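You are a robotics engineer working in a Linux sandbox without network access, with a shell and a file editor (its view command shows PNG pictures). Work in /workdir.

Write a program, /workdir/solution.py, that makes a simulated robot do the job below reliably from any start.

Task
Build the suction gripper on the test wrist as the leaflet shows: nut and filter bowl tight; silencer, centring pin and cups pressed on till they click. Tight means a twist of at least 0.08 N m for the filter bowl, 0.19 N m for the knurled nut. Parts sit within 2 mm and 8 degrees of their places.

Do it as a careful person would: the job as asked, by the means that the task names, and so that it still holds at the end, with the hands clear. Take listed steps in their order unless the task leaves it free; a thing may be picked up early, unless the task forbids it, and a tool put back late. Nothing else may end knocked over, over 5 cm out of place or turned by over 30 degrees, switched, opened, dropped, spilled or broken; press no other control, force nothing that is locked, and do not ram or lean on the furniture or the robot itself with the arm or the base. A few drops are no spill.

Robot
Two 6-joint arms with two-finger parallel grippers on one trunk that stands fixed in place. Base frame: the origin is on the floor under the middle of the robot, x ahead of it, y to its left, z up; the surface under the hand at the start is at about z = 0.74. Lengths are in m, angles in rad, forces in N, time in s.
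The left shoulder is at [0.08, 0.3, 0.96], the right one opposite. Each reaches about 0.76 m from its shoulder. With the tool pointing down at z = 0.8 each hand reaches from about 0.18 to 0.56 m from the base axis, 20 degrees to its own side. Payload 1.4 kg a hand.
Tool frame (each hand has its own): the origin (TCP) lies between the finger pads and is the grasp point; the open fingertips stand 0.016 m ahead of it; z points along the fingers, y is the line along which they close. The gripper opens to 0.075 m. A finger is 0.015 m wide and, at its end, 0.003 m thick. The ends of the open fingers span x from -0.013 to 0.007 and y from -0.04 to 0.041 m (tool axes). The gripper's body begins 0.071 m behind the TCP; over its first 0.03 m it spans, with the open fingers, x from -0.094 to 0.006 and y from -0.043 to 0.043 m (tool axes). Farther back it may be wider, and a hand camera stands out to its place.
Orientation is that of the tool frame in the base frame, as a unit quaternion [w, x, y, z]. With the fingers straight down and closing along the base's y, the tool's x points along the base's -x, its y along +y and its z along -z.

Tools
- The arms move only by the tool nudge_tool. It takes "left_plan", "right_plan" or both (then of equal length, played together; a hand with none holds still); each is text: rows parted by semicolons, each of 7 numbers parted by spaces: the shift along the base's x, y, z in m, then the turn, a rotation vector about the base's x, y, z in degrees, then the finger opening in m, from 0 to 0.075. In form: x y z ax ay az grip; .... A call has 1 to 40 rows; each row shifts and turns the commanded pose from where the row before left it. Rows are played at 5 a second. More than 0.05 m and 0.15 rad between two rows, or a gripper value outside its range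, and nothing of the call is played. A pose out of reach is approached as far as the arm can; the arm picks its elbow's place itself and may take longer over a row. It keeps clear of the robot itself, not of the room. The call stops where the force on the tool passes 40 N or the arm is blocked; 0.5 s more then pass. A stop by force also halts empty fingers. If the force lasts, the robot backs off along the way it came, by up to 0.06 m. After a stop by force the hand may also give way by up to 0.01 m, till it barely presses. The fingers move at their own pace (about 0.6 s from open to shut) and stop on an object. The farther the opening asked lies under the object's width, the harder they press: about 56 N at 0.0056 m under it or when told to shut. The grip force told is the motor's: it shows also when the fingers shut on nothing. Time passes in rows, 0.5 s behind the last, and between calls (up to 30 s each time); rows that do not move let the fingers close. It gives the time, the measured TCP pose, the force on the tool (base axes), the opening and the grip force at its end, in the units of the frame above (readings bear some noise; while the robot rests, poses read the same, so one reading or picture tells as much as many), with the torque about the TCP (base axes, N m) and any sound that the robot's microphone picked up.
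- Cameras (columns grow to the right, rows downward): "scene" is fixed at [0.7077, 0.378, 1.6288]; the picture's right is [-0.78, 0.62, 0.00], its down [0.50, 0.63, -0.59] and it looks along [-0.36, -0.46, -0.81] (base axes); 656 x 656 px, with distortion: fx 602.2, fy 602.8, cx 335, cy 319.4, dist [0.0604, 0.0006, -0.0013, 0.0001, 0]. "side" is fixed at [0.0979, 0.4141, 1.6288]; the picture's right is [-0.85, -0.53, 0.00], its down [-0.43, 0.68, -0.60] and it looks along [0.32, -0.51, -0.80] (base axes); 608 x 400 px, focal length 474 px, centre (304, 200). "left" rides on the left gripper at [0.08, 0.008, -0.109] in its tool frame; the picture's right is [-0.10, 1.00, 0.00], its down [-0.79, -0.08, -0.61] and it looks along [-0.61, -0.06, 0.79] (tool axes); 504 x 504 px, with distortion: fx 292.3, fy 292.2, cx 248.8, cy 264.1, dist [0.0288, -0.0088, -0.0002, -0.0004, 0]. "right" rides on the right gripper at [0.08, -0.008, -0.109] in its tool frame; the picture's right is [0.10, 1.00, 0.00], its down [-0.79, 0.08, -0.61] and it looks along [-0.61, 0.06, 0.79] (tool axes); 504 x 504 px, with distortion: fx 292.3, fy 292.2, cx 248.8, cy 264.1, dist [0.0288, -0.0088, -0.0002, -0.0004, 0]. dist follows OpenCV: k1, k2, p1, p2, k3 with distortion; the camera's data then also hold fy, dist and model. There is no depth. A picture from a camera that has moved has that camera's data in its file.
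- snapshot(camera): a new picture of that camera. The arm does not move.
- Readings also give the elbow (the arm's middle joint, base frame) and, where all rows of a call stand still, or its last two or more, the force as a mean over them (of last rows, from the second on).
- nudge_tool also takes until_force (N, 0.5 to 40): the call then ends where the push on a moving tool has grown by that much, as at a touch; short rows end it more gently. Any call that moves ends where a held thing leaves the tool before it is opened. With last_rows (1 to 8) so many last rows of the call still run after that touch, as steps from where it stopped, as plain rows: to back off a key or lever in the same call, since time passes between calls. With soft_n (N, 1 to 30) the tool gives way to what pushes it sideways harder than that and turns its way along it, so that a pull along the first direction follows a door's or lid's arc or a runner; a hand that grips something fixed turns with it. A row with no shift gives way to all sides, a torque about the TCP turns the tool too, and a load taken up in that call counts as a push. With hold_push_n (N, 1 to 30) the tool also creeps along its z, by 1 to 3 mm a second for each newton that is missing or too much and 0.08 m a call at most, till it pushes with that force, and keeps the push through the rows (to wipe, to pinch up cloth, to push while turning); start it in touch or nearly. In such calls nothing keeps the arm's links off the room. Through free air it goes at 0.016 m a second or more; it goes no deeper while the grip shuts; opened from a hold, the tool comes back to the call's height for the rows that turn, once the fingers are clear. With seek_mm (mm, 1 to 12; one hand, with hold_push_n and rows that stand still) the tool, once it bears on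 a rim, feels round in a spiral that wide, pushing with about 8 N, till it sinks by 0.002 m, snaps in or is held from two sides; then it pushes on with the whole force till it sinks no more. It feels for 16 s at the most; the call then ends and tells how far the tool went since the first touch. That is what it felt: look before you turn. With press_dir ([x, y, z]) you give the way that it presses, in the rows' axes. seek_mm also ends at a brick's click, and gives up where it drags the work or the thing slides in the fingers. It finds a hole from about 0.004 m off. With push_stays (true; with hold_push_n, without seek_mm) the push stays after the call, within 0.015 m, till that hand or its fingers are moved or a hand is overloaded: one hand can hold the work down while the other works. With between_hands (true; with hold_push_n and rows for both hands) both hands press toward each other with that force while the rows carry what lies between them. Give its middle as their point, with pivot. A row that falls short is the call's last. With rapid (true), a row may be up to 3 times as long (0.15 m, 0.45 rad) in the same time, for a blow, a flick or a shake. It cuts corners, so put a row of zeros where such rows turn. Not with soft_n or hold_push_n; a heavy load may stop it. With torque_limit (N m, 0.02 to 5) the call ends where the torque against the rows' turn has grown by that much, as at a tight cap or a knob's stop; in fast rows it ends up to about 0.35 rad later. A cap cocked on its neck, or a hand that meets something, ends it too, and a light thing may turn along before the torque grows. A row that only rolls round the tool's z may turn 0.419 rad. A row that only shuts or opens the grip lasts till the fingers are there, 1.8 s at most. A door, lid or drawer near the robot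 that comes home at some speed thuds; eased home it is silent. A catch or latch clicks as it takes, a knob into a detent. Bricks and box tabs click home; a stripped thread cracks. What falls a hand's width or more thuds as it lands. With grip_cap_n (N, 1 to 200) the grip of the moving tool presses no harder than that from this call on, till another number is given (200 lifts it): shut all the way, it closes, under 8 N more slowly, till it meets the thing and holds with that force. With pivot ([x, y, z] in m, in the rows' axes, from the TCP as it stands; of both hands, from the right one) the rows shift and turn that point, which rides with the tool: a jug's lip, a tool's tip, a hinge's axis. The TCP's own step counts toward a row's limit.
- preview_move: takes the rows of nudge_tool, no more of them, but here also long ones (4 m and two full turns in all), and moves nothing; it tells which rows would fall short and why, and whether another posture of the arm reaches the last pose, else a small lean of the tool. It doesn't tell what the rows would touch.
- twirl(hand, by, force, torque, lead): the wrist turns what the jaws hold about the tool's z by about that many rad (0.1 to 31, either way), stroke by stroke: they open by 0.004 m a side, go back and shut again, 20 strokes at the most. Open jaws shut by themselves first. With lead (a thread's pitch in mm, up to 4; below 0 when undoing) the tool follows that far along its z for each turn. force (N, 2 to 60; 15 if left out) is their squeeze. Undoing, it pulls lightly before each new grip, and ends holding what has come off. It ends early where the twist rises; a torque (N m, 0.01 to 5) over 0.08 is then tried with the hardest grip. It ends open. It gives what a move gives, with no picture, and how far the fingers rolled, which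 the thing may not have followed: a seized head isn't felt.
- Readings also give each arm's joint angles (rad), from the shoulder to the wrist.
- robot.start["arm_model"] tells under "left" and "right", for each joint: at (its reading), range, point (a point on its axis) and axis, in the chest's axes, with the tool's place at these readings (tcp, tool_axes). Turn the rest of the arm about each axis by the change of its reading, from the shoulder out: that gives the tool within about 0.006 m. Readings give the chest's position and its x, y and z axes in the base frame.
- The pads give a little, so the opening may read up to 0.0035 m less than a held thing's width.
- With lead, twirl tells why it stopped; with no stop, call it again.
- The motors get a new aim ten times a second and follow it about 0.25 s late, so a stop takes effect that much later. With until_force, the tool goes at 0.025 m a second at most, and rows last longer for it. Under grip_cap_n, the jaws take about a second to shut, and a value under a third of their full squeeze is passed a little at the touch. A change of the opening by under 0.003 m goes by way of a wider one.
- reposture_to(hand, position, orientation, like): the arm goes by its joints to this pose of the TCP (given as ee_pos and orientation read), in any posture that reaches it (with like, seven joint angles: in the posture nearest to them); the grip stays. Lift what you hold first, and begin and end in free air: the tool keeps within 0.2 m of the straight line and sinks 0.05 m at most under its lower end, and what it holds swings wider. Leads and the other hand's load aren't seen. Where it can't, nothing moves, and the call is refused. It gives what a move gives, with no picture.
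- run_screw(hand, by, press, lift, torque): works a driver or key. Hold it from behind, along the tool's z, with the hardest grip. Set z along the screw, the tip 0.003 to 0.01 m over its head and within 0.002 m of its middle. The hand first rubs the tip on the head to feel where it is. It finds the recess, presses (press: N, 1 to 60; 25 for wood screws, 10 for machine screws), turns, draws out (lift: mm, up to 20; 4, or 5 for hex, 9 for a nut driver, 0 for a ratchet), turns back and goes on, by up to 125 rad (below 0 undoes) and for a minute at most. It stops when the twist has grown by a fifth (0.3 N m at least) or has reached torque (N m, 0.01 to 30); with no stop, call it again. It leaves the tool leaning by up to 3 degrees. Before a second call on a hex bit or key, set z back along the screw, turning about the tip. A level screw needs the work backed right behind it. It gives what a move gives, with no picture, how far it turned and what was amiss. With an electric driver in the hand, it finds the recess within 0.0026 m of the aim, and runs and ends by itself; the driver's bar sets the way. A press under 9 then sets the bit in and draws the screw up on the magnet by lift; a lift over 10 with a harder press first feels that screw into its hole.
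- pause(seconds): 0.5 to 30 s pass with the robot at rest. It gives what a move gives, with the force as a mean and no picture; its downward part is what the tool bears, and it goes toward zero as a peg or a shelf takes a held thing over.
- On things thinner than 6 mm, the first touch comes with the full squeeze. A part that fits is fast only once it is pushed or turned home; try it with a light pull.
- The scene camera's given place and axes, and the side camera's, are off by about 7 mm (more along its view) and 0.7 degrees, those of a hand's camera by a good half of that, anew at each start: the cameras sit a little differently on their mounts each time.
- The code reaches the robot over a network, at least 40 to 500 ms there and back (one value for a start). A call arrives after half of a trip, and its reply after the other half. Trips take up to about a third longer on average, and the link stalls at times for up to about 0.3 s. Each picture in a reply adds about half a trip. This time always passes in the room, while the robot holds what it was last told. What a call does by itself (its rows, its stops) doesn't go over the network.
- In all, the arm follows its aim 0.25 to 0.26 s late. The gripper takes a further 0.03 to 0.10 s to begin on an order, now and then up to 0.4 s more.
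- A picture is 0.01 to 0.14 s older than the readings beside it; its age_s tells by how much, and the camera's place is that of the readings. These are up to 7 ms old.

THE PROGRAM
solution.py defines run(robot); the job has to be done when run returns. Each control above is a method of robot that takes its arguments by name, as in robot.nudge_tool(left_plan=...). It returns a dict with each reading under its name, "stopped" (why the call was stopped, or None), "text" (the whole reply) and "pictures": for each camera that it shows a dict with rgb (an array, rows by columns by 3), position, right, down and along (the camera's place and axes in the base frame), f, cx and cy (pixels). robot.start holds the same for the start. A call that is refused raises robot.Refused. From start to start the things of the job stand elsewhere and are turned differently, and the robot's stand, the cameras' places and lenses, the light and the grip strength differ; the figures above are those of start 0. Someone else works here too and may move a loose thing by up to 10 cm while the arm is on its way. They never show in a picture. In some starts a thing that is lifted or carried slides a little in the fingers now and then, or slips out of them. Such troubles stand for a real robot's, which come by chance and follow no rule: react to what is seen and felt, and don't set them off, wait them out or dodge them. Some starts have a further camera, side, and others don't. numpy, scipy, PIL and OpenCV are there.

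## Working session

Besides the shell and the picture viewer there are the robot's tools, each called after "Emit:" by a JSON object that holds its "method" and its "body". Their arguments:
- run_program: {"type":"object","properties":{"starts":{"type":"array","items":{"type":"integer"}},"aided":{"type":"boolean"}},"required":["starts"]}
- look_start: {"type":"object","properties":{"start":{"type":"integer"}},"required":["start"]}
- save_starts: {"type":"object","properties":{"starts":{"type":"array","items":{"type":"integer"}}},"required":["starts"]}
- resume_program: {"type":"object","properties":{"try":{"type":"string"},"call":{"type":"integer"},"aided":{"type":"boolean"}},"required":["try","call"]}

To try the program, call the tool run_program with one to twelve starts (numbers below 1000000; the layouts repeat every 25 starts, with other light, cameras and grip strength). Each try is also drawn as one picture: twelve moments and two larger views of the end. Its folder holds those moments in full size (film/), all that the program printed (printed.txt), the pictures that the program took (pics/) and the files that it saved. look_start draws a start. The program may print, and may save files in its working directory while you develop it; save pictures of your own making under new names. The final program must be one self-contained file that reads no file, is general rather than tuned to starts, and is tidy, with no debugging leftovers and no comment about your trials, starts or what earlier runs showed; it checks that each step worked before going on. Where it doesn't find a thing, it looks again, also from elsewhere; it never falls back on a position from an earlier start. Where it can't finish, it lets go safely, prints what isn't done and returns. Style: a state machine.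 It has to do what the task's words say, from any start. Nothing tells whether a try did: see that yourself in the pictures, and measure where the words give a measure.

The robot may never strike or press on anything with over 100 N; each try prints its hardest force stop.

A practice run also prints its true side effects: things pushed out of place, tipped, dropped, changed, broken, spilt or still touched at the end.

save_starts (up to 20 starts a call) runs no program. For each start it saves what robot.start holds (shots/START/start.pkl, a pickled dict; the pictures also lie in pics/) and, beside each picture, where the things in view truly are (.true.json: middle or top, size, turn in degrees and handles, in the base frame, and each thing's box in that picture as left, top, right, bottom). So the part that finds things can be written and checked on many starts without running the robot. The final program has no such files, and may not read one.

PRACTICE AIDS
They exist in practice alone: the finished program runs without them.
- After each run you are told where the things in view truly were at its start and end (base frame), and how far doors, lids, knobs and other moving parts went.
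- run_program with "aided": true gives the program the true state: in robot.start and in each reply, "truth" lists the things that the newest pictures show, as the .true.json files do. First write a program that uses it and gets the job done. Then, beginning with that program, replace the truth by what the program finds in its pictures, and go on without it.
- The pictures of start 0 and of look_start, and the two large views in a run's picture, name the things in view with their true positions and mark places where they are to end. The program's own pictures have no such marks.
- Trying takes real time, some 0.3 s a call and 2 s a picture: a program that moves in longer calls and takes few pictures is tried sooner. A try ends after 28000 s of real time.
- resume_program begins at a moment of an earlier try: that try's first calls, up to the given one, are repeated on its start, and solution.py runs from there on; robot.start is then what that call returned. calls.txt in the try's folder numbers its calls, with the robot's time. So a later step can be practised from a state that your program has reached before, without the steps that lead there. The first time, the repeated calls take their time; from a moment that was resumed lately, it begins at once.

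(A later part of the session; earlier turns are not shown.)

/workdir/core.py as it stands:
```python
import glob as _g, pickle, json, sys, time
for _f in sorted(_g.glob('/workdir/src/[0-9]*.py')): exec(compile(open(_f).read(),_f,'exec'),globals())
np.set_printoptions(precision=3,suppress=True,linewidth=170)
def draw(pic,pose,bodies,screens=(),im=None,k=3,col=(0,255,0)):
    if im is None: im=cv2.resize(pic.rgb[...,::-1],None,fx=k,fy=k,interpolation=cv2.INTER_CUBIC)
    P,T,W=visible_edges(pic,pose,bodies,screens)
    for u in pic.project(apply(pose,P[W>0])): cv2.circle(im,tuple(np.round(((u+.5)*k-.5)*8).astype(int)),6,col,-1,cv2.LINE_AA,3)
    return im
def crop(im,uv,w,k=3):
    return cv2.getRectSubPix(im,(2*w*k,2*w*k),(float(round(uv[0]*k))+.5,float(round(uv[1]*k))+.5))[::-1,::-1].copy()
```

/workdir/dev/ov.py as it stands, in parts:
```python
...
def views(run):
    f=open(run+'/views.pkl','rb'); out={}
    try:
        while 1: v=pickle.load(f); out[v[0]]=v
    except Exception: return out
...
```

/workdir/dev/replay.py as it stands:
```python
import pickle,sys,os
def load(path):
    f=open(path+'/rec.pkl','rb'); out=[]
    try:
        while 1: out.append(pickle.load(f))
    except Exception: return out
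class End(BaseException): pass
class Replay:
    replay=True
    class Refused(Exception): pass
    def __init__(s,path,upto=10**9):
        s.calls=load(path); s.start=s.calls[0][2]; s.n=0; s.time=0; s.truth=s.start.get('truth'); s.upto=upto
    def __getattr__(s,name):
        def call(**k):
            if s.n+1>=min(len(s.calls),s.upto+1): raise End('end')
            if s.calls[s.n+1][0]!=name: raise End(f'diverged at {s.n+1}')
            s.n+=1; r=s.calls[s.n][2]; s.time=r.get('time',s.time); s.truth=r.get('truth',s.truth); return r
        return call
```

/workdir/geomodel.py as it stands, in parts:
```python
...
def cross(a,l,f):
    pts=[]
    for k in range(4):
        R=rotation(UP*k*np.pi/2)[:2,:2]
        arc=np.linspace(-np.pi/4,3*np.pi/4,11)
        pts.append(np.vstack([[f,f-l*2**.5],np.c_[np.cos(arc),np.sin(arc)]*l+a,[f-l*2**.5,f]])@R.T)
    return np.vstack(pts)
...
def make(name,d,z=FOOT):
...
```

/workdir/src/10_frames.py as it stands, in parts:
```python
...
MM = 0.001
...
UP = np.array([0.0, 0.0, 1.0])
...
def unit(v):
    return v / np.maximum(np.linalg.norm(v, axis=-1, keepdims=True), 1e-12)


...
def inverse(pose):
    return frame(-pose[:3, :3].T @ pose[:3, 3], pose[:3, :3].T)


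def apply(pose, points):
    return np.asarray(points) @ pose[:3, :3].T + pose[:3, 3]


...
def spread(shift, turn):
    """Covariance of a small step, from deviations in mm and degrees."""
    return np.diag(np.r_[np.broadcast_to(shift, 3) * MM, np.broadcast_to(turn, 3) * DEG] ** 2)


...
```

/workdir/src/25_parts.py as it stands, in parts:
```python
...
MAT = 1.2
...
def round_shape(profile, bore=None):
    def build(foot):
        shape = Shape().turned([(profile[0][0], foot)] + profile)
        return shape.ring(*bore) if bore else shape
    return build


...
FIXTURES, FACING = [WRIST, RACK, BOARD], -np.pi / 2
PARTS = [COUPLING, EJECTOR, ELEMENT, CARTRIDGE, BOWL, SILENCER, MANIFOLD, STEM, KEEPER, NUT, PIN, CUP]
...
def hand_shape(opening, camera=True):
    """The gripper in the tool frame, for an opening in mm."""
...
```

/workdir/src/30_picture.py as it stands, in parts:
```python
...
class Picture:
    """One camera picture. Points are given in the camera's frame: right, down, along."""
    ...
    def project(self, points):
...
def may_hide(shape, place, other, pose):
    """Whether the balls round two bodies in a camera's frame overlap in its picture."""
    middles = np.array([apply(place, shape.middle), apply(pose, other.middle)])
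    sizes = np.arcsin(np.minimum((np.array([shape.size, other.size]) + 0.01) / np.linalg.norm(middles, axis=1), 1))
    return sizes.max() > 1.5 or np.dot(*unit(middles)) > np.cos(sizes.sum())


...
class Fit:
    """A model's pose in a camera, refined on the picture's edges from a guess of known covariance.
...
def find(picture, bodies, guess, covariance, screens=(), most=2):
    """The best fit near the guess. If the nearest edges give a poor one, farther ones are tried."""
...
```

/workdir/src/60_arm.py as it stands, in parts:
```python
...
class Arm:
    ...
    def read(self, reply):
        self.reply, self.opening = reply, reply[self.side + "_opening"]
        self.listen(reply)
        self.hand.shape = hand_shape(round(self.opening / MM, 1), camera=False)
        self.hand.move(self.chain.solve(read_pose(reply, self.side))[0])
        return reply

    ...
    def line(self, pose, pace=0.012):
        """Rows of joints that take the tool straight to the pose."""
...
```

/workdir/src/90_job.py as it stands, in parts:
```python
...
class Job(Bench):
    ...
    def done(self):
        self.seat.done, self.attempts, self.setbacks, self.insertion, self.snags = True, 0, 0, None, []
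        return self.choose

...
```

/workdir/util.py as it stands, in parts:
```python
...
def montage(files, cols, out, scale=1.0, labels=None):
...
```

```bash
cd /workdir && export OMP_NUM_THREADS=1; cat dev/herr.py | head -20; python dev/herr.py runs/024_start* | cut -c1-150; grep -E "cart" runs/024_start33/log.txt | grep -E "look|\*|slid" | awk '$1>=190 && $1<240' | cut -c1-150
```

```text
"""held/pre-grip error of the part relative to the wrist, per kind: along horizontal view dir, lateral, z"""
exec(open('/workdir/dev/ov.py').read().split("if __name__")[0])
for run in sys.argv[1:]:
    C=load(run); V=views(run); rows={}
    cp=[t for c in C if c[2].get('truth') for t in c[2]['truth'] if t['name']=='coupling' and t['centre'][2]>.8 and t['centre'][2]<.81]
    W=np.r_[np.median([t['centre'] for t in cp],0)[:2],.74]
    for n,(_,side,op,cam,hand,things) in V.items():
        me=[(nm,p) for nm,p,m in things if m]; w=[p for nm,p,m in things if nm=='test wrist']
        if not me or not w or not C[n][2].get('truth'): continue
        nm,p=me[0]; k=K[nm]; T=[t for t in C[n][2]['truth'] if t['name']==nm]
        if not T: continue
        c=apply(p,k.shape.middle*(0,0,1))-w[0][:3,3]+W; t=min(T,key=lambda t:np.linalg.norm(t['centre']-c)); e=c-t['centre']
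        if np.linalg.norm(e)>.015: continue
        f=unit((c-cam[:3,3])[:2]); e=np.array([e[:2]@f,e[:2]@[-f[1],f[0]],e[2]])*1000
        held=abs(op-k.width)<.003; near=np.linalg.norm((c-W)[:2])<.075
        tag='gate' if held and near else 'held' if held else 'seat' if near else 'table'
        rows.setdefault(nm,{}).setdefault(tag,[]).append(e)
    print(run)
    for nm,r in rows.items(): print('  %-9s'%nm.split()[-1],*['%s %s(%d)'%(t,np.median(r[t],0).round(1),len(r[t])) for t in ('table','gate','seat') if t in r])
runs/024_start33
  coupling  table [0.1 0.3 0.4](7) gate [-0.   0.1  0.8](7) seat [ 0.1 -0.  -0.2](1)
  body      table [-0.2  0.1 -0. ](7) gate [0.2 0.3 0.5](6) seat [0.  0.3 0.3](1)
  element   table [-0.  -1.3  0.1](3) gate [0.9 0.2 0.1](5) seat [0.2 0.2 0.1](1)
  cartridge table [-0.9 -0.1 -0.1](7) gate [-0.8  0.1  1.2](5) seat [-1.4 -0.3  1.3](1)
  bowl      table [ 0.6 -0.1 -0.7](3) gate [0.3 0.1 0.3](5) seat [0.2 0.2 0.5](8)
  silencer  table [ 0.2 -0.   0.3](3) gate [-0.2 -0.3  0.3](6) seat [-0.  -0.4  0.1](1)
  manifold  table [ 0.4 -0.   0.3](3) gate [-1.3  0.1  1.1](7) seat [-0.6  0.1  0.9](1)
  stem      table [-0.5  0.1  0.4](12) gate [0.  0.1 0.3](22) seat [-0.4  0.2  0.2](4)
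  plate     table [-0.   0.6  0.2](3) gate [-0.9 -0.3  0.7](9) seat [-1.1 -0.1  0.3](1)
  nut       table [-0.3 -0.6  0.3](3) gate [-0.4  0.5  0.7](5) seat [0.  0.2 0.5](15)
  pin       table [-0.2  0.7  0.6](3) gate [-0.4 -0.1  0.8](20) seat [-0.4 -0.   0.7](13)
  cup       table [0.1 0.7 0.5](6) gate [-0.2 -0.2  1. ](10) seat [-0.4  0.3  1.1](2)
runs/024_start34
  coupling  table [0.7 0.1 0.6](3) gate [ 0.2 -0.1  0.1](6) seat [ 0.4 -0.3 -0.8](1)
  body      table [ 0.9 -0.4 -0.3](3) gate [ 0.3  0.2 -0.8](6) seat [ 0.3 -0.1 -1.3](1)
  element   table [-0.8 -0.2  0.1](3) gate [0.  0.1 0.7](5) seat [-0.2 -0.   1.1](1)
  cartridge table [-0.2  0.1 -0.3](3) gate [ 0.  -0.1 -0.1](5) seat [-0.6 -1.  -0.3](1)
  bowl      table [-1.4  0.2 -0.7](3) gate [-1.   0.   0.8](7) seat [-0.3  0.1  0.4](8)
  silencer  table [-1.   0.4  0. ](3) gate [ 0.1 -0.2 -0.3](6) seat [ 0.8 -0.5 -1. ](1)
  manifold  table [ 1.6  0.4 -0.1](3) gate [ 0.   0.4 -0.2](6) seat [ 0.1  0.4 -0.3](1)
  stem      table [-0.1 -0.1  0.1](12) gate [ 0.1 -0.  -0.3](23) seat [-0.6 -0.2 -0.2](5)
  plate     table [ 0.6 -1.2 -0.2](3) gate [ 0.1 -0.1 -0.8](10) seat [-0.7 -0.2 -0.8](1)
  nut       table [ 0.1 -0.9  0.3](3) gate [-0.3  0.   0.3](6) seat [-0.1  0.6 -0.3](18)
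  pin       table [-0.5  1.   0.3](3) gate [-0.7  0.3  0.3](7) seat [ 0.1  0.4 -0.7](2)
  cup       table [-0.8 -0.6  0.1](6) gate [-0.2 -0.1  0. ](10) seat [ 0.2 -0.2  1.2](3)
runs/024_start38
  coupling  table [-0.3  0.2  0.5](3) gate [0.3 0.1 0.7](11) seat [ 0.3  0.1 -0.7](1)
  body      table [0.4 0.5 0. ](7) gate [ 0.4 -0.1  0.5](7) seat [ 1.3 -0.2 -0.6](1)
  element   table [-0.3 -0.6  0.2](3) gate [-0.1 -0.1  1.1](5) seat [ 0.1 -0.2  0.9](1)
  cartridge table [ 0.9 -0.1 -0. ](3) gate [-0.2 -0.4  0.6](5) seat [-0.2  0.2  0.6](2)
  bowl      table [ 0.1  1.  -0.5](3) gate [ 0.9 -0.1  0.6](7) seat [-0.2  0.1  0.4](10)
  silencer  table [ 1.1 -0.1  0.2](3) gate [-0.  -0.1  0.2](5) seat [-1.5 -0.2  1.7](1)
  manifold  table [1.  0.1 0. ](3) gate [-1.1  0.   0.9](6) seat [-0.7 -0.   1. ](1)
  stem      table [-0.2  0.4  0.4](16) gate [ 0.1  0.1 -0.3](19) seat [-0.6 -0.2  0.2](4)
  plate     table [ 0.1  0.5 -0.3](3) gate [-1.3 -0.2  0.7](8) seat [-1.5  0.   0.4](1)
  nut       table [0.7 0.1 0.3](3) gate [0.5 0.  0.5](6) seat [0.  0.  0.4](33)
  pin       table [-0.7 -0.   0.1](3) gate [0.1 0.  0.3](16) seat [0.1 0.1 0.3](7)
  cup       table [0.1 0.2 0.2](6) gate [0.6 0.  0.4](10) seat [-0.3 -0.4  0.7](2)
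runs/024_start41
  coupling  table [-0.1  0.3  0.5](3) gate [ 0.4 -0.1 -0. ](6) seat [-0.1 -0.3 -0.3](1)
  body      table [-0.1  0.  -0. ](3) gate [ 0.  -0.3 -0.2](7) seat [-0.  -0.   0.2](1)
  element   table [0.3 0.  0.2](3) gate [0.  0.4 0.3](5) seat [0.2 0.3 0.4](1)
  cartridge table [-0.1 -0.1 -0. ](3) gate [0.1 0.1 0.5](5) seat [-0.6  0.   1.5](1)
  bowl      table [-0.1  0.3 -0.6](3) gate [ 0.4  0.1 -0.1](11) seat [-0.4 -0.2  0.5](14)
  silencer  table [-0.1 -0.9  0. ](3) gate [ 0.3 -0.   0.6](5) seat [-0.2  0.3  0.5](1)
  manifold  table [-0.2  0.1  0.2](3) gate [ 0.1 -0.3  0.5](6) seat [ 0.2 -0.3  0.1](1)
  stem      table [0.  0.3 0.4](12) gate [-0.4  0.3  0.1](19) seat [-0.6  0.1  0.3](4)
  plate     table [0.1 0.4 0.1](3) gate [0.1 0.2 0. ](8) seat [-0.6  0.1 -0.1](1)
  nut       table [0.2 0.5 0.3](3) gate [ 0.  -0.2  0.4](6) seat [-0.2  0.4  0.8](21)
  pin       table [-0.4  0.2  0.3](7) gate [ 0.3 -0.1  0.3](23) seat [-0.1 -0.1  0.4](13)
  cup       table [-0.7 -0.8  0.2](6) gate [ 0.1 -0.3  0.3](10) seat [ 0.4 -0.3  0.5](2)
runs/024_start42
  coupling  table [-0.5  0.8  0.4](3) gate [-0.4  0.   0.2](7) seat [-0.1 -0.  -0.2](1)
  body      table [-0.2 -0.1 -0.1](3) gate [0.5 0.1 0.3](7) seat [ 0.4  0.1 -0. ](1)
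  element   table [ 0.9 -0.4  0.1](3) gate [0.6 0.3 0. ](5) seat [-0.2 -0.1  0.2](1)
  cartridge table [-0.3 -0.6 -0.1](3) gate [-0.5  0.5  0.5](5) seat [-1.3  0.2  1.1](1)
  bowl      table [ 0.7  0.1 -0.8](3) gate [0.5 0.2 0.4](5) seat [-0.3  0.2  0.7](10)
  silencer  table [ 0.6 -0.2  0. ](3) gate [0.2 0.  0.6](5) seat [-0.8 -0.5  1.5](2)
  manifold  table [-0.4  0.1  0. ](56)
runs/024_start45
  coupling  table [-0.7  2.4  0.4](10) gate [ 0.1 -0.2  0.1](6) seat [-0.4 -0.3 -0.1](1)
  body      table [-0.8  2.5 -0.1](3) gate [0.5 0.4 0.1](6) seat [ 0.7 -0.2  0. ](1)
  element   table [-0.5 -1.9  0.2](3) gate [-0.3  0.   0.5](8) seat [-1.1  0.2  1.2](1)
  cartridge table [-1.8 -0.8  0.1](3) gate [-0.6 -0.2  1.5](20) seat [-2.3 -0.1  2.4](9)
  bowl      table [ 2.4  0.4 -0.8](3) gate [0.5 0.6 0.5](5) seat [-0.5  0.1  0.2](11)
  silencer  table [ 1.5 -2.3  0.2](3) gate [ 0.6 -0.5  0.4](5) seat [-1.3 -0.8  2.6](3)
  manifold  table [-2.1 -2.   0.1](17) gate [-1.3  0.1  1. ](7) seat [-1.1  0.1  1. ](1)
  stem      table [ 0.7 -1.   0.3](12) gate [ 0.1 -0.1  0.1](22) seat [-0.9 -0.3  0.6](5)
  plate     table [-1.3 -1.5 -0.1](44)
runs/024_start46
  coupling  table [ 0.5 -0.   0.6](3) gate [ 0.7  0.1 -0.5](6) seat [ 0.8 -0.1 -1.1](1)
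  body      table [-0.2  0.1 -0.1](3) gate [-0.1 -0.1 -0.6](9) seat [-0.1 -0.1 -1. ](1)
  element   table [ 0.5 -0.2  0.1](3) gate [-0.2  0.   0.9](5) seat [-0.2 -0.2  1.2](1)
  cartridge table [0.6 0.1 0. ](3) gate [-0.4 -0.   0.5](5) seat [-5.  -1.  -2.4](3)
  bowl      table [-0.4 -0.2 -0.8](3) gate [-0.1 -0.4  0.6](5) seat [-0.3  0.2  1.3](8)
  silencer  table [-0.7 -0.3  0. ](3) gate [ 0.3 -0.7  0.2](5) seat [ 0.2 -0.7  0.2](1)
  manifold  table [0.1 0.1 0.1](3) gate [-0.7 -0.4  0.7](6) seat [-0.5 -0.1  0.9](1)
  stem      table [-0.3 -0.4  0.3](12) gate [ 0.1 -0.5  0.2](23) seat [-0.5 -0.1 -0.1](4)
  plate     table [ 0.8  0.4 -0.4](3) gate [-1.7 -0.4  1. ](7) seat [-1.6 -0.4  0.7](1)
  nut       table [-0.   0.2  0.1](3) gate [ 0.4 -0.3  0.5](7) seat [ 0.1 -0.1  0.4](1)
runs/024_start47
  coupling  table [-1.  -0.7  0.5](7) gate [ 0.5  0.2 -0.2](7) seat [ 0.8  0.  -0.8](1)
  body      table [-2.   0.5  0. ](7) gate [ 0.4 -0.2  0.5](6) seat [-0.2 -0.4  0.1](1)
  element   table [ 0.5 -0.7  0.3](3) gate [-0.5  0.   1.1](5) seat [-0.8  0.3  1.2](1)
  cartridge table [-0.4 -0.1 -0.1](3) gate [0.1 0.1 0.7](5) seat [ 1.5 -0.2 -0.3](1)
  bowl      table [-0.3  0.8 -0.8](3) gate [-0.2 -0.   0.1](5) seat [-0.   0.3  0.5](8)
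  silencer  table [-0.3  0.2  0.2](3) gate [-0.2 -0.4  0.8](17) seat [-1.  -0.3  1.4](7)
  manifold  table [-2.  -0.2  0.1](11) gate [0.1 0.4 0.3](7) seat [-0.6  0.3  0.5](1)
  stem      table [0.3 0.2 0.2](15) gate [ 0.2 -0.   0.1](22) seat [ 0.1 -0.  -0. ](4)
  plate     table [-1.5  0.7  0. ](3) gate [-0.8  0.   0.5](8) seat [-1.1 -0.1  0.3](1)
  nut       table [-0.4  0.3  0.2](3) gate [-0.1 -0.1  0.9](6) seat [-0.2 -0.1  0.5](26)
  pin       table [1.4 0.2 0. ](3) gate [-0.4 -0.1  0.8](85) seat [-0.2 -0.   0.6](58)
190 377.6   look cart:+0.69/99/0  3/3 true [0.286, -0.441, 0.755] [0.74, 0.77] yaw 179.0 tilt 0 err [-1.8 -1.  -0.9]
192 379.7   look cart:+0.65/99/0  3/3 true [0.286, -0.441, 0.755] [0.74, 0.77] yaw 179.0 tilt 0 err [-1.8 -1.  -0.9]
196 384.4   look cart:+0.62/53/8  3/3 true [0.286, -0.441, 0.785] [0.77, 0.8] yaw 179.0 tilt 0 err [-1.8 -1.6  3.9]
196 384.4 # slid cart [ 0.8 -0.  -4.9 -0.2  4.9  0. ] True
198 388.5   look cart:+0.54/52/0  2/2 true [0.383, -0.524, 0.776] [0.76, 0.792] yaw -154.0 tilt 5 err [-2.5 -1.4  3.4]
200 390.8   look cart:+0.69/52/1  2/2 true [0.385, -0.526, 0.758] [0.743, 0.774] yaw -153.0 tilt 5 err [-2.5 -1.   2.5]
202 393.4   look cart:+0.70/51/0  2/2 true [0.386, -0.526, 0.755] [0.74, 0.77] yaw -153.0 tilt 2 err [-1.7 -1.8  2.4]
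206 398.0   look cart:+0.68/100/0  2/2 true [0.387, -0.527, 0.755] [0.74, 0.77] yaw -153.0 tilt 0 err [-2.2 -1.1 -0.9]
208 400.4   look cart:+0.69/100/0  2/2 true [0.387, -0.527, 0.755] [0.74, 0.77] yaw -153.0 tilt 0 err [-2.2 -1.1 -0.9]
210 402.5   look cart:+0.65/99/0  2/2 true [0.387, -0.527, 0.755] [0.74, 0.77] yaw -153.0 tilt 0 err [-2.3 -1.1 -0.9]
212 404.9   look cart:+0.67/100/0  2/2 true [0.387, -0.527, 0.755] [0.74, 0.77] yaw -153.0 tilt 0 err [-2.3 -1.  -0.9]
216 409.6   look cart:+0.64/52/2  2/2 true [0.387, -0.527, 0.785] [0.77, 0.801] yaw -153.0 tilt 0 err [-2.5 -0.9  0.6]
216 409.6 # slid cart [-2.   0.  -1.9  0.2 -2.7 -0. ] True
218 414.2   look cart:+0.64/54/0 wris:+0.58/501/4 7/7 true [0.497, -0.258, 0.857] [0.842, 0.873] yaw -120.0 tilt 3 err [-3.  -1.7  0.4]
218 414.2 * cart run True [ -0.7   0.4 103.5   0.2   1.3   0.6] [1.4, -0.1, 3.1] 
220 417.0   look cart:+0.66/54/0 wris:+0.56/515/2 7/7 true [0.499, -0.259, 0.848] [0.833, 0.863] yaw -121.0 tilt 1 err [-2.1 -1.1  0.7]
220 417.0 * cart enter True [ 2.6 -0.  94.8  0.1 -0.4  0. ] [6.9, 0.1, 1.1] 
226 426.3 * cart enter? None [-1.  -0.4 79.6 -0.2  1.3  0.6] [-0.7, 0.1, 2.0] 
228 428.6 * cart lower None [-0.9 -0.2 76.6 -0.   0.3  0.2] [6.0, -0.3, 1.9] 
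230 430.9 * cart press_home None [-0.3 -0.1 75.9 -0.2  0.1  0.4] [-1.5, -0.8, 5.4] 
234 436.1   look cart:+0.51/68/1 wris:+0.58/509/1 7/7 true [0.495, -0.259, 0.83] [0.815, 0.845] yaw -120.0 tilt 0 err [-2.6 -1.8  0.5]
```

```bash
cd /workdir && export OMP_NUM_THREADS=1; for s in 45 46; do grep -E "look cart|===== c" runs/024_start$s/log.txt | awk '/ch(eck|oose)/ || /0.83\]/' | grep -B1 -A1 "0.83\]" | cut -c1-150 | tail -14; done;  cat dev/ov.py | tail -15
```

```text
206 432.1 ===== choose approach cart home cost 1.0 right psi 14 [0.342, -0.021, 0.739]
235 485.4   look cart:+0.61/60/4 wris:+0.58/475/1 8/8 true [0.49, -0.059, 0.83] [0.815, 0.845] yaw -78.0 tilt 0 err [-1.4 -2.9 -3.9]
237 489.4   look cart:+0.57/73/9 wris:+0.67/464/0 8/8 true [0.49, -0.059, 0.83] [0.815, 0.845] yaw -78.0 tilt 0 err [ 1.6 -1.4  1.4]
239 494.2   look cart:+0.62/72/2 wris:+0.66/504/0 8/8 true [0.49, -0.059, 0.83] [0.815, 0.845] yaw -78.0 tilt 0 err [0.5 0.7 2.1]
239 494.2 ===== check True [-2.9  0.3 78.3  0.6 -0.   0.1]
241 498.4   look cart:+0.59/68/1 wris:+0.60/501/0 7/7 true [0.49, -0.059, 0.83] [0.815, 0.845] yaw -78.0 tilt 0 err [1.4 0.6 0.9]
243 501.2   look cart:+0.57/66/1 wris:+0.57/507/1 6/6 true [0.49, -0.059, 0.83] [0.815, 0.845] yaw -78.0 tilt 0 err [1.7 0.7 0.3]
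245 504.4   look cart:+0.58/67/1 wris:+0.59/495/1 6/6 true [0.49, -0.059, 0.83] [0.815, 0.845] yaw -78.0 tilt 0 err [ 1.9  0.7 -0. ]
302 604.6   look cart:+0.61/72/2 wris:+0.62/490/0 8/8 true [0.491, -0.059, 0.83] [0.815, 0.845] yaw -62.0 tilt 0 err [ 1.2 -0.8  1.4]
304 608.3   look cart:+0.57/76/2 wris:+0.68/487/0 8/8 true [0.491, -0.059, 0.83] [0.815, 0.845] yaw -62.0 tilt 0 err [ 1.4 -2.6  3.6]
306 612.8   look cart:+0.53/68/6 wris:+0.67/505/0 8/8 true [0.491, -0.059, 0.83] [0.815, 0.845] yaw -62.0 tilt 0 err [ 2.9 -0.1 -0.8]
306 612.8 ===== check True [ 0.   0.  75.3  0.1 -0.3 -0. ]
155 328.5 ===== choose approach cart home cost 1.4 right psi 4 [0.468, -0.31, 0.739]
183 384.9   look cart:+0.41/59/7 wris:+0.51/490/0 11/11 true [0.49, -0.259, 0.83] [0.815, 0.845] yaw 21.0 tilt 0 err [-6.2  0.  -3.7]
185 389.6   look cart:+0.47/60/3 wris:+0.50/476/0 6/8 plat:-0.35/255/0 coup:-0.41/39/0 true [0.49, -0.259, 0.83] [0.815, 0.845] yaw 21.0 tilt 0 err [-
187 394.6   look cart:+0.42/70/6 wris:+0.51/469/0 10/10 true [0.49, -0.259, 0.83] [0.815, 0.845] yaw 21.0 tilt 0 err [-0.  -1.1 -1.2]
187 394.6 ===== check True [ 0.   0.  75.3  0.  -0.2  0. ]
    except Exception: return out
if __name__=='__main__':
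    a=sys.argv[1:]+[None]*4; ims=[]; w=int(a[2] or 75); k=float(a[3] or 2)
    for spec in a[0].split('+'):
      run,ns=spec.split(':'); run='runs/'+run.replace('s','_start'); C=load(run); V=views(run)
      for n in map(int,ns.split(',')):
        n=min(V,key=lambda m:abs(m-n)); _,side,op,cam,hand,things=V[n]; pic=Picture(C[n][2]['pictures'][side]); v=inverse(cam)
        B=[(K[nm].shape,v@p,me) for nm,p,me in things]+[(hand_shape(round(op/MM,1),False),v@hand,False)]
        im=cv2.resize(pic.rgb[...,::-1],None,fx=k,fy=k,interpolation=cv2.INTER_CUBIC)
        if a[1]!='raw':
          for sh,p,me in B:
            if pic.shows(apply(p,sh.corners)).any(): draw(pic,p,[(sh,np.eye(4))],[(s2,p2) for s2,p2,_ in B if s2 is not sh or p2 is not p],im,k,(0,0,255) if me else (0,255,0))
        c=[apply(p,sh.middle) for sh,p,me in B if me]; uv=pic.project(c[0]) if c and w<250 else np.array([252,252.])
        im=cv2.getRectSubPix(im,(int(2*w*k),)*2,(float(round(uv[0]*k)),float(round(uv[1]*k))))[::-1,::-1].copy(); cv2.putText(im,str(n),(2,12),0,.45,(0,255,255)); ims.append(im)
    montage(ims,max(1,min(len(ims),int(1600/(2*w*k)))),'v/a.png')
```

```bash
cd /workdir && export OMP_NUM_THREADS=1; python dev/ov.py 024s33:196,218,234+024s45:235,239+024s46:183 raw 32 4 && cp v/a.png v/b.png && python dev/ov.py 024s33:196,218,234+024s45:235,239+024s46:183 ov 32 4 && python -c "
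import cv2,numpy as np
cv2.imwrite('v/a.png',np.vstack([cv2.imread('v/b.png'),cv2.imread('v/a.png')]))"
```

```text
(no output)
```

View /workdir/v/a.png

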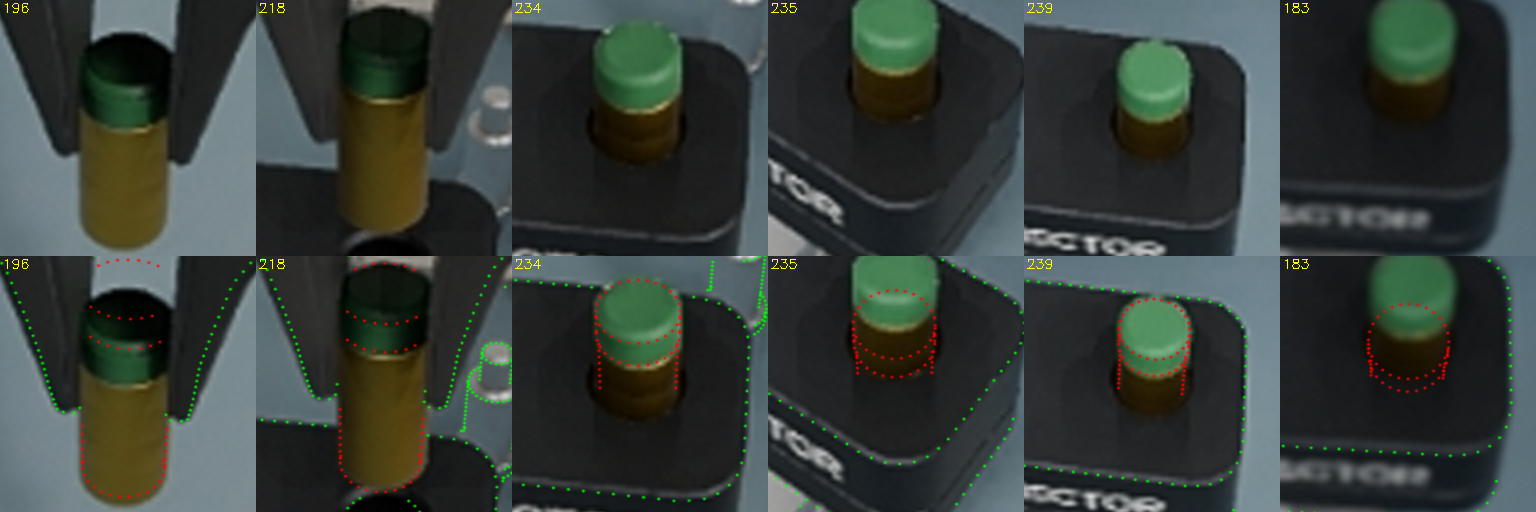

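```bash
cd /workdir
cat src/20_shape.py src/30_picture.py
```

```text
# ---------------------------------------------------------------- solid models

FACES = 20


def circle(radius, at=(0, 0), count=None, start=0.0, sweep=2 * np.pi):
    count = count or int(np.clip(5 * radius, 14, 80))
    angles = start + sweep * (np.arange(count) + 0.5) / count
    return np.c_[np.cos(angles), np.sin(angles)] * radius + at


def rounded_box(half_x, half_y, radius):
    corners = [(1, 1), (-1, 1), (-1, -1), (1, -1)]
    angles = np.linspace(0, np.pi / 2, 4)
    return np.vstack([np.c_[np.cos(angles + k * np.pi / 2), np.sin(angles + k * np.pi / 2)] * radius
                      + (sx * (half_x - radius), sy * (half_y - radius))
                      for k, (sx, sy) in enumerate(corners)])


def at_height(points, z):
    return np.c_[points, np.full(len(points), float(z))]


class Shape:
    """The edges that a body shows and the convex lumps that it hides things with. Built in mm."""

    def __init__(self):
        self.edges, self.walls, self.lumps, self.corners = [], [], [], []

    def edge(self, points, tangents, weight=1.0):
        self.edges.append(np.c_[points * MM, unit(tangents), np.full(len(points), weight)])
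        return self

    def line(self, a, b, weight=1.0, pitch=2.0):
        a, b = np.array(a, float), np.array(b, float)
        count = max(1, int(round(np.linalg.norm(b - a) / pitch)))
        along = (np.arange(count)[:, None] + 0.5) / count
        return self.edge(a + along * (b - a), np.tile(b - a, (count, 1)), weight)

    def ring(self, radius, z, at=(0, 0), weight=1.0):
        points = circle(radius, at)
        return self.edge(at_height(points, z), np.cross(UP, at_height(points - at, 0)), weight)

    def outline(self, polygon, z, weight=1.0):
        for a, b in zip(at_height(polygon, z), np.roll(at_height(polygon, z), -1, axis=0)):
            self.line(a, b, weight)
        return self

    def lump(self, points):
        planes = ConvexHull(points).equations
        planes = planes[np.unique(planes.round(3) + 0.0, axis=0, return_index=True)[1]]
        self.lumps.append(np.resize(planes * (1, 1, 1, MM), (FACES, 4)))
        self.corners.append(np.asarray(points) * MM)
        return self

    def prism(self, polygon, low, high):
        return self.lump(np.vstack([at_height(polygon, low), at_height(polygon, high)]))

    def turned(self, profile, at=(0, 0), weight=1.0):
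        """A body of revolution from (radius, height[, weight of its ring]) corners, bottom up."""
        for corner in profile:
            if corner[2:] != (0,):
                self.ring(corner[0], corner[1], at, weight * (corner[2:] or (1,))[0])
        for (r0, z0, *_), (r1, z1, *_) in zip(profile, profile[1:]):
            if z1 - z0 > 0.2:
                count = max(1, int(round((z1 - z0) / 1.3)))
                along = (np.arange(count) + 0.5) / count
                self.walls += [(at[0] * MM, at[1] * MM, (r0 + s * (r1 - r0)) * MM, (z0 + s * (z1 - z0)) * MM,
                                (r1 - r0) / (z1 - z0), weight) for s in along]
                self.lump(np.vstack([at_height(circle(r0, at, 16), z0), at_height(circle(r1, at, 16), z1)]))
        return self

    def done(self):
        self.edges = np.vstack(self.edges) if self.edges else np.zeros((0, 7))
        self.walls = np.array(self.walls).reshape(-1, 6)
        self.lumps = np.array(self.lumps)
        self.pieces, self.corners = self.corners, np.vstack(self.corners)
        self.middle = (self.corners.min(0) + self.corners.max(0)) / 2
        self.size = np.linalg.norm(self.corners - self.middle, axis=1).max()
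        self.height = self.corners[:, 2].max()
        self.radius = np.linalg.norm(self.corners[:, :2], axis=1).max()
        sides = [self.walls[::3, [0, 1, 3]] + self.walls[::3, 2:3] * (x, y, 0) for x, y in circle(1, count=6)]
        self.skin = np.vstack([self.edges[::3, :3]] + sides)
        return self

    def outline_from(self, eye):
        """Edge points, their tangents and weights, with the round walls' contours as seen from eye."""
        centre, radius, z, slope, weight = self.walls[:, :2], *self.walls[:, 2:].T
        toward = eye[:2] - centre
        cosine = (radius + slope * (eye[2] - z)) / np.maximum(np.linalg.norm(toward, axis=1), 1e-9)
        rows = [self.edges]
        for side in (-1, 1):
            angle = np.arctan2(toward[:, 1], toward[:, 0]) + side * np.arccos(np.clip(cosine, -1, 1))
            out = np.c_[np.cos(angle), np.sin(angle)]
            rows.append(np.c_[centre + out * radius[:, None], z, unit(np.c_[out * slope[:, None], np.ones(len(z))]),
                              weight * (np.abs(cosine) < 0.98)])
        rows = np.vstack(rows)
        return rows[:, :3], rows[:, 3:6], rows[:, 6]

    def hides(self, eye, points, margin):
        """Which points the body, grown by margin, hides from eye."""
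        hidden = np.zeros(len(points), bool)
        rays = points - eye
        along = np.clip(rays @ (self.middle - eye) / (rays ** 2).sum(1), 0, 1)
        near = np.linalg.norm(eye + along[:, None] * rays - self.middle, axis=1) < self.size + max(margin, 0)
        if near.any():
            start = (self.lumps[..., :3] @ eye + self.lumps[..., 3] - margin)[..., None]
            rate = self.lumps[..., :3] @ rays[near].T
            crossing = -start / np.where(np.abs(rate) < 1e-12, 1e-12, rate)
            enter = np.where(rate <= -1e-12, crossing, 0).max(1)
            leave = np.where(rate > -1e-12, crossing, 1).min(1)
            hidden[near] = (enter < leave).any(0)
        return hidden

    def distance(self, points):
        """About how far the points lie outside the body."""
        return (self.lumps[..., :3] @ points.T + self.lumps[..., 3:]).max(1).min(0)

# ---------------------------------------------------------------- pictures and model fitting

def disc(radius):
    return cv2.getStructuringElement(cv2.MORPH_ELLIPSE, (2 * radius + 1,) * 2)


class Picture:
    """One camera picture. Points are given in the camera's frame: right, down, along."""

    def __init__(self, data):
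        self.rgb = np.asarray(data["rgb"])
        self.pose = frame(data["position"], Rotation.from_matrix(
            np.array([data["right"], data["down"], data["along"]], float).T).as_matrix())
        self.focal = np.float32([data["f"], data.get("fy", data["f"])])
        self.centre = np.float32([data["cx"], data["cy"]]) - PIXEL_ORIGIN
        self.dist = np.float32(data.get("dist", np.zeros(5)))
        self.extent = np.array(self.rgb.shape[1::-1])
        light = np.log(self.rgb.astype(np.float32) + 25)
        self.tones = cv2.GaussianBlur(cv2.transform(light, 2 * np.eye(3) - 1 / 3), (0, 0), 0.6)

    def edges(self):
        """How much each pixel looks like an edge, times the cosine and sine of twice its normal's angle."""
        gx, gy = (cv2.Sobel(self.tones, cv2.CV_32F, *order, scale=1 / 8) for order in ((1, 0), (0, 1)))
        xx, xy, yy = (cv2.transform(product, np.ones((1, 3))) for product in (gx * gx, gx * gy, gy * gy))
        return np.dstack([xx - yy, 2 * xy]) / (xx + yy + FAINT_EDGE ** 2)[..., None]

    def edge_maps(self):
        """For each of eight directions, how much each pixel looks like an edge with that normal."""
        return [cv2.GaussianBlur(np.maximum(cv2.transform(self.edges, np.array([[np.cos(a), np.sin(a)]])), -0.3), (0, 0), 0.8)
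                for a in np.arange(8) * np.pi / 4]

    def project(self, points):
        depth = np.maximum(points[..., 2], 1e-3)
        x, y = points[..., 0] / depth, points[..., 1] / depth
        k1, k2, p1, p2, k3 = self.dist
        r2 = np.minimum(x * x + y * y, 3)
        gain = 1 + r2 * (k1 + r2 * (k2 + r2 * k3)) + 2 * p1 * y + 2 * p2 * x
        return np.stack([(x * gain + p2 * r2) * self.focal[0] + self.centre[0],
                         (y * gain + p1 * r2) * self.focal[1] + self.centre[1]], -1)

    def rays(self, pixels):
        matrix = np.array([[self.focal[0], 0, self.centre[0]], [0, self.focal[1], self.centre[1]], [0, 0, 1]])
        flat = cv2.undistortPoints(np.array(pixels, float).reshape(-1, 1, 2), matrix, self.dist).reshape(-1, 2)
        return unit(np.c_[flat, np.ones(len(flat))])

    def shows(self, points, border=3):
        pixels = self.project(points)
        return (points[..., 2] > 0.02) & (pixels > border).all(-1) & (pixels < self.extent - 1 - border).all(-1)

    def silhouette(self, bodies, grow=0):
        """The pixels that bodies (shape, pose in the camera) cover."""
        mask = np.zeros(self.rgb.shape[:2], np.uint8)
        for shape, pose in bodies:
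            for points in (apply(pose, piece) for piece in shape.pieces):
                if points[:, 2].min() > 0.005:
                    cv2.fillConvexPoly(mask, cv2.convexHull(np.int32(self.project(points) * 8)), 1, shift=3)
        return cv2.dilate(mask, disc(grow)) > 0

    def sample(self, pixels, image=None):
        pixels = pixels.astype(np.float32)
        return cv2.remap(self.tones if image is None else image, pixels[..., 0], pixels[..., 1],
                         cv2.INTER_CUBIC, borderMode=cv2.BORDER_REPLICATE)

    def contrast(self, pixels, normals, offsets):
        """How fast the colour changes across each edge point, at evenly spaced offsets along its normal."""
        pitch = offsets[1] - offsets[0]
        offsets = np.r_[offsets[0] - pitch, offsets, offsets[-1] + pitch]
        line = pixels[:, None] + offsets[None, :, None] * normals[:, None]
        along = normals[:, None, ::-1] * (1, -1)
        tones = sum(self.sample(line + k * along) for k in (-1, 0, 1)) / 3
        return np.linalg.norm(tones[:, 2:] - tones[:, :-2], axis=2) / (2 * pitch)


def may_hide(shape, place, other, pose):
    """Whether the balls round two bodies in a camera's frame overlap in its picture."""
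    middles = np.array([apply(place, shape.middle), apply(pose, other.middle)])
    sizes = np.arcsin(np.minimum((np.array([shape.size, other.size]) + 0.01) / np.linalg.norm(middles, axis=1), 1))
    return sizes.max() > 1.5 or np.dot(*unit(middles)) > np.cos(sizes.sum())


def visible_edges(picture, pose, bodies, screens=()):
    """Edge points of bodies (shape, pose in the model) that show with the model at pose in the camera.

    screens are further bodies (shape, pose in the camera) that may stand in the way.
    """
    eye = inverse(pose)[:3, 3]
    rows = []
    for shape, place in bodies:
        points, tangents, weights = shape.outline_from(apply(inverse(place), eye))
        rows.append(np.c_[apply(place, points), tangents @ place[:3, :3].T, weights])
    rows = np.vstack(rows)
    keep = (rows[:, 6] > 0) & picture.shows(apply(pose, rows[:, :3]))
    covers = [(shape, place, -0.15 * MM) for shape, place in bodies]
    covers += [(shape, inverse(pose) @ place, 0.8 * MM) for shape, place in screens]
    for shape, place, margin in covers:
        back = inverse(place)
        keep[keep] = ~shape.hides(apply(back, eye), apply(back, rows[keep, :3]), margin)
    return rows[:, :3], rows[:, 3:6], rows[:, 6] * keep


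def edge_pixels(picture, pose, points, tangents):
    pixels = picture.project(apply(pose, points))
    along = unit(picture.project(apply(pose, points + 0.1 * MM * tangents)) - pixels)
    return pixels, along[:, ::-1] * (1, -1)


def nearest_edges(picture, pixels, normals, width):
    """Offset of the likeliest colour edge near each pixel, and how far it can be trusted (0 to 1)."""
    offsets = np.arange(-np.ceil(2.5 * width + 1), np.ceil(2.5 * width + 1) + 0.1, 0.5)
    contrast = picture.contrast(pixels, normals, offsets)
    inner = contrast[:, 1:-1]
    peak = (inner >= contrast[:, :-2]) & (inner > contrast[:, 2:])
    strength = inner ** 2 / (inner ** 2 + FAINT_EDGE ** 2)
    score = peak * strength * inner ** 0.3 * np.exp(-0.5 * (offsets[1:-1] / (1.3 * width)) ** 2)
    best, row = score.argmax(1), np.arange(len(pixels))
    before, here, after = (contrast[row, best + k] for k in range(3))
    fraction = np.clip((before - after) / np.minimum(2 * (before - 2 * here + after), -1e-9), -0.5, 0.5)
    return offsets[best + 1] + 0.5 * fraction, (peak * strength)[row, best]


def shift_scores(picture, pixels, normals, weights, reach):
    """How well the edge points fit the picture for each whole shift of up to reach pixels."""
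    scores = np.zeros((2 * reach + 1, 2 * reach + 1), np.float32)
    bins = np.round(np.arctan2(normals[:, 1], normals[:, 0]) * 8 / np.pi).astype(int) % 8
    for (u, v), k, weight in zip(np.round(pixels).astype(int) - reach, bins, weights):
        patch = picture.edge_maps[k][max(v, 0):max(v + len(scores), 0), max(u, 0):max(u + len(scores), 0)]
        scores[max(-v, 0):, max(-u, 0):][:patch.shape[0], :patch.shape[1]] += np.float32(weight) * patch
    return scores / max(weights.sum(), 1e-9)


def pixel_rates(picture, pose, points):
    """How the pixels of the model's points move with a small step of the model: (n, 2, 6)."""
    seen = apply(pose, points)
    pixels = picture.project(seen)
    rates = np.stack([picture.project(seen + 1e-5 * axis) - pixels for axis in pose[:3, :3].T], -1) / 1e-5
    return np.concatenate([rates, np.cross(points[:, None], rates)], -1)


class Fit:
    """A model's pose in a camera, refined on the picture's edges from a guess of known covariance.

    support is the share of its edges that the picture bears out, weakest that share in the worst direction.
    """

    def __init__(self, picture, bodies, guess, covariance, screens=(), start=None, widths=(2.5, 1.5, 1.0, 0.7)):
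        prior = np.linalg.inv(covariance)
        self.pose = guess if start is None else start
        self.info, self.covariance = np.zeros((6, 6)), covariance
        self.support, self.weakest, self.count = 0.0, 0.0, 0.0
        screens = [(shape, place) for shape, place in screens if may_hide(shape, place, bodies[0][0], self.pose)]
        for width in widths:
            points, tangents, weights = visible_edges(picture, self.pose, bodies, screens)
            points, tangents, weights = (a[weights > 0] for a in (points, tangents, weights))
            if len(points) < 8:
                break
            pixels, normals = edge_pixels(picture, self.pose, points, tangents)
            offsets, trust = nearest_edges(picture, pixels, normals, width)
            rates = np.einsum("ni,nij->nj", normals, pixel_rates(picture, self.pose, points))
            pull = step_between(self.pose, guess)
            step = np.zeros(6)
            for _ in range(5):
                agree = 1 / (1 + ((offsets - rates @ step) / (0.7 * width)) ** 2) ** 1.5
                weight = weights * trust * agree / max(EDGE_NOISE, width) ** 2
                self.info = rates.T @ (weight[:, None] * rates)
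                step = np.linalg.solve(self.info + prior, rates.T @ (weight * offsets) + prior @ pull)
            self.pose = nudged(self.pose, step)
            self.covariance = np.linalg.inv(self.info + prior)
            self.count = weights.sum()
            self.support = (weights * trust * agree).sum() / self.count
            met, asked = (normals.T * weights * trust * agree) @ normals, (normals.T * weights) @ normals + np.eye(2)
            self.weakest = np.linalg.eigvals(np.linalg.solve(asked, met)).real.min()
        miss = step_between(self.pose, guess)
        self.surprise = miss @ prior @ miss


def likely_starts(picture, bodies, guess, covariance, screens=(), most=2):
    """Poses near the guess at which the model's edges best meet the picture's: a grid over the steps that change the
    model's look, and for each of them all the shifts of the whole."""
    points, tangents, weights = visible_edges(picture, guess, bodies, screens)
    keep = np.flatnonzero(weights > 0)
    if len(keep) < 8:
        return [guess]
    keep = keep[::len(keep) // 200 + 1]
    pixels, normals = edge_pixels(picture, guess, points[keep], tangents[keep])
    rates, weights = pixel_rates(picture, guess, points[keep]), weights[keep]
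    rate = np.average(rates, axis=0, weights=weights)
    blur = rate @ covariance @ rate.T + 0.5 * np.eye(2)
    gain = covariance @ rate.T @ np.linalg.inv(blur)
    rest = np.linalg.cholesky(covariance - gain @ rate @ covariance)
    _, warps, ways = np.linalg.svd(np.einsum("ni,nij->nj", normals, rates) @ rest / np.sqrt(len(keep)), False)
    grids = [np.linspace(-2.4, 2.4, 2 * count + 1) * (count > 0) for count in np.minimum(warps[:3] * 1.2, 3).astype(int)]
    reach = int(np.clip(3.5 * np.sqrt(blur.diagonal().max()), 4, 70))
    shifts = np.stack(np.meshgrid(*[np.arange(-reach, reach + 1)] * 2), -1)
    far = np.einsum("...i,ij,...j", shifts, np.linalg.inv(blur), shifts).astype(np.float32)
    steps, scores = [], []
    for amounts in sorted(itertools.product(*grids), key=np.linalg.norm)[:45]:
        steps.append(rest @ ways[:3].T @ amounts)
        scores.append(shift_scores(picture, pixels + rates @ steps[-1], normals, weights, reach)
                      - 0.005 * (far + float(np.dot(amounts, amounts))))
    best, scores = np.argmax(scores, axis=0), np.max(scores, axis=0)
    peaks = np.flatnonzero(scores == cv2.dilate(scores, np.ones((5, 5))))
    peaks = peaks[np.argsort(-scores.flat[peaks])[:most]]
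    return [nudged(guess, steps[best.flat[k]] + gain @ shifts.reshape(-1, 2)[k]) for k in peaks]


def find(picture, bodies, guess, covariance, screens=(), most=2):
    """The best fit near the guess. If the nearest edges give a poor one, farther ones are tried."""
    starts, fits = likely_starts(picture, bodies, guess, covariance, screens, most), []
    for widths in ((2, 1.3, 1, 0.8), (4, 3, 2, 1.3, 1, 0.8)):
        fits += [Fit(picture, bodies, guess, covariance, screens, start, widths) for start in starts]
        best = max(fits, key=lambda fit: fit.support - 0.002 * fit.surprise)
        if best.support > 0.5:
            break
    return best
```

```bash
cd /workdir && export OMP_NUM_THREADS=1 OPENBLAS_NUM_THREADS=1; cat > dev/getviews.py <<'E'
exec(open('/workdir/dev/ov.py').read().split("if __name__")[0])
import glob
out=[]
for run in sys.argv[2:]:
    C=load(run); V=views(run); last={}
    for n,(_,side,op,cam,hand,things) in V.items():
        me=[(nm,p) for nm,p,m in things if m]
        if not me or K[me[0][0]].period: continue
        nm,p=me[0]; k=K[nm]; held=abs(op-k.width)<.003; tag='held' if held else 'table' if p[2,3]<.75 else 'seat'
        if last.setdefault((nm,tag),0)>=4 : continue
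        last[nm,tag]+=1; v=inverse(cam)
        out.append((nm,tag,run[-2:],n,C[n][2]['pictures'][side],v@p,[(x,v@q) for x,q,m in things if not m],op,v@hand))
pickle.dump(out,open(sys.argv[1],'wb')); print(len(out))
E
python dev/getviews.py v/round24.pkl runs/024_start*
cat > dev/prof.py <<'E'
exec(open('/workdir/core.py').read())
K={k.name:k for k in PARTS+FIXTURES}
def data(nm):
    D=[]
    for x,tag,run,n,pic,pose,oth,op,hand in pickle.load(open('/workdir/v/round24.pkl','rb')):
        if x==nm:
            sc=[(K[a].shape,q) for a,q in oth]+[(hand_shape(round(op/MM,1),False),hand)]
            D.append((tag,Picture(pic),pose,[(s,q) for s,q in sc if may_hide(s,q,K[nm].shape,pose)]))
    return D
def score(D,build,wide=False):
    S={'table':build(MAT).done(),'held':build(0).done()}; S['seat']=S['held']; R={}
    for tag,pic,pose,sc in D:
        cov=spread((.7,.7,.7),(1,1,1)); f=find(pic,[(S[tag],np.eye(4))],pose,cov*(9 if wide else 1),sc) if wide else Fit(pic,[(S[tag],np.eye(4))],pose,cov,sc,None,(1.5,1,.8,.7))
        R.setdefault(tag,[]).append(f.support)
    return {t:round(np.mean(v),3) for t,v in R.items()}
def tune(D,make,x,step=.3,rounds=3):
    x=np.array(x,float); f=lambda x:sum(score(D,round_shape(make(*x))).values()); best=f(x)
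    for r in range(rounds):
        for i in range(len(x)):
            for s in (step,-step):
                moved=False
                while True:
                    y=x.copy(); y[i]+=s; v=f(y)
                    if v<=best: break
                    x,best,moved=y,v,True
                if moved: break
        step/=2
    print(x.round(2),score(D,round_shape(make(*x)))); return x
E
cat > /tmp/t.py <<'E'
exec(open('/workdir/dev/prof.py').read())
D=data('nozzle cartridge'); print(len(D),score(D,round_shape([(5.4, 25, 0), (5.7, 25), (5.7, 29.4)])))
tune(D,lambda a,b,r,r0:[(r0,a,0),(5.7,a),(5.7,b-.9,0),(r,b)],[24.5,30,5,5.4])
tune(D,lambda a,b,r,r0:[(r0,a,0),(r,a),(r,b)],[24.5,30,5.7,5.4])
E
time python /tmp/t.py
```

```text
543
71 {'table': np.float64(0.648), 'held': np.float64(0.572), 'seat': np.float64(0.477)}
[24.2  29.78  4.7   5.55] {'table': np.float64(0.68), 'held': np.float64(0.586), 'seat': np.float64(0.425)}
[23.9  29.55  5.78  5.55] {'table': np.float64(0.627), 'held': np.float64(0.576), 'seat': np.float64(0.554)}
real	2m13.014s
user	2m8.261s
sys	0m0.694s
```

```bash
cd /workdir && export OMP_NUM_THREADS=1 OPENBLAS_NUM_THREADS=1; cat > /tmp/t.py <<'E'
exec(open('/workdir/dev/prof.py').read()); from util import montage
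D=data('nozzle cartridge'); ims=[]
# rectify on the vertical plane through the axis that faces the camera, and print the near wall's edge profile
for tag,pic,pose,sc in D[::5]:
    eye=inverse(pose)[:3,3]; f=unit(eye*(1,1,0)); s=np.cross(UP,f)
    u,z=np.meshgrid(np.arange(-8,8,.125),np.arange(40,14,-.125))
    P=(u[...,None]*s+z[...,None]*UP+f*np.sqrt(np.maximum(5.7**2-u**2,0))[...,None]*(np.abs(u)<0)[...,None]+f*5.7)*MM
    uv=pic.project(apply(pose,P.reshape(-1,3))).reshape(*u.shape,2).astype(np.float32)
    im=cv2.remap(pic.rgb[...,::-1].copy(),uv[...,0],uv[...,1],cv2.INTER_CUBIC); im=np.clip(im*1.6,0,255).astype(np.uint8)
    for zz in (24,26,28,30): cv2.line(im,(0,int((40-zz)*8)),(12,int((40-zz)*8)),(0,255,255))
    cv2.putText(im,tag+' %d'%np.degrees(np.arctan2(eye[2]-.028,np.hypot(*eye[:2]))),(2,12),0,.45,(0,255,255)); ims.append(im)
montage(ims,8,'v/a.png')
E
python /tmp/t.py
```

```text
(no output)
```

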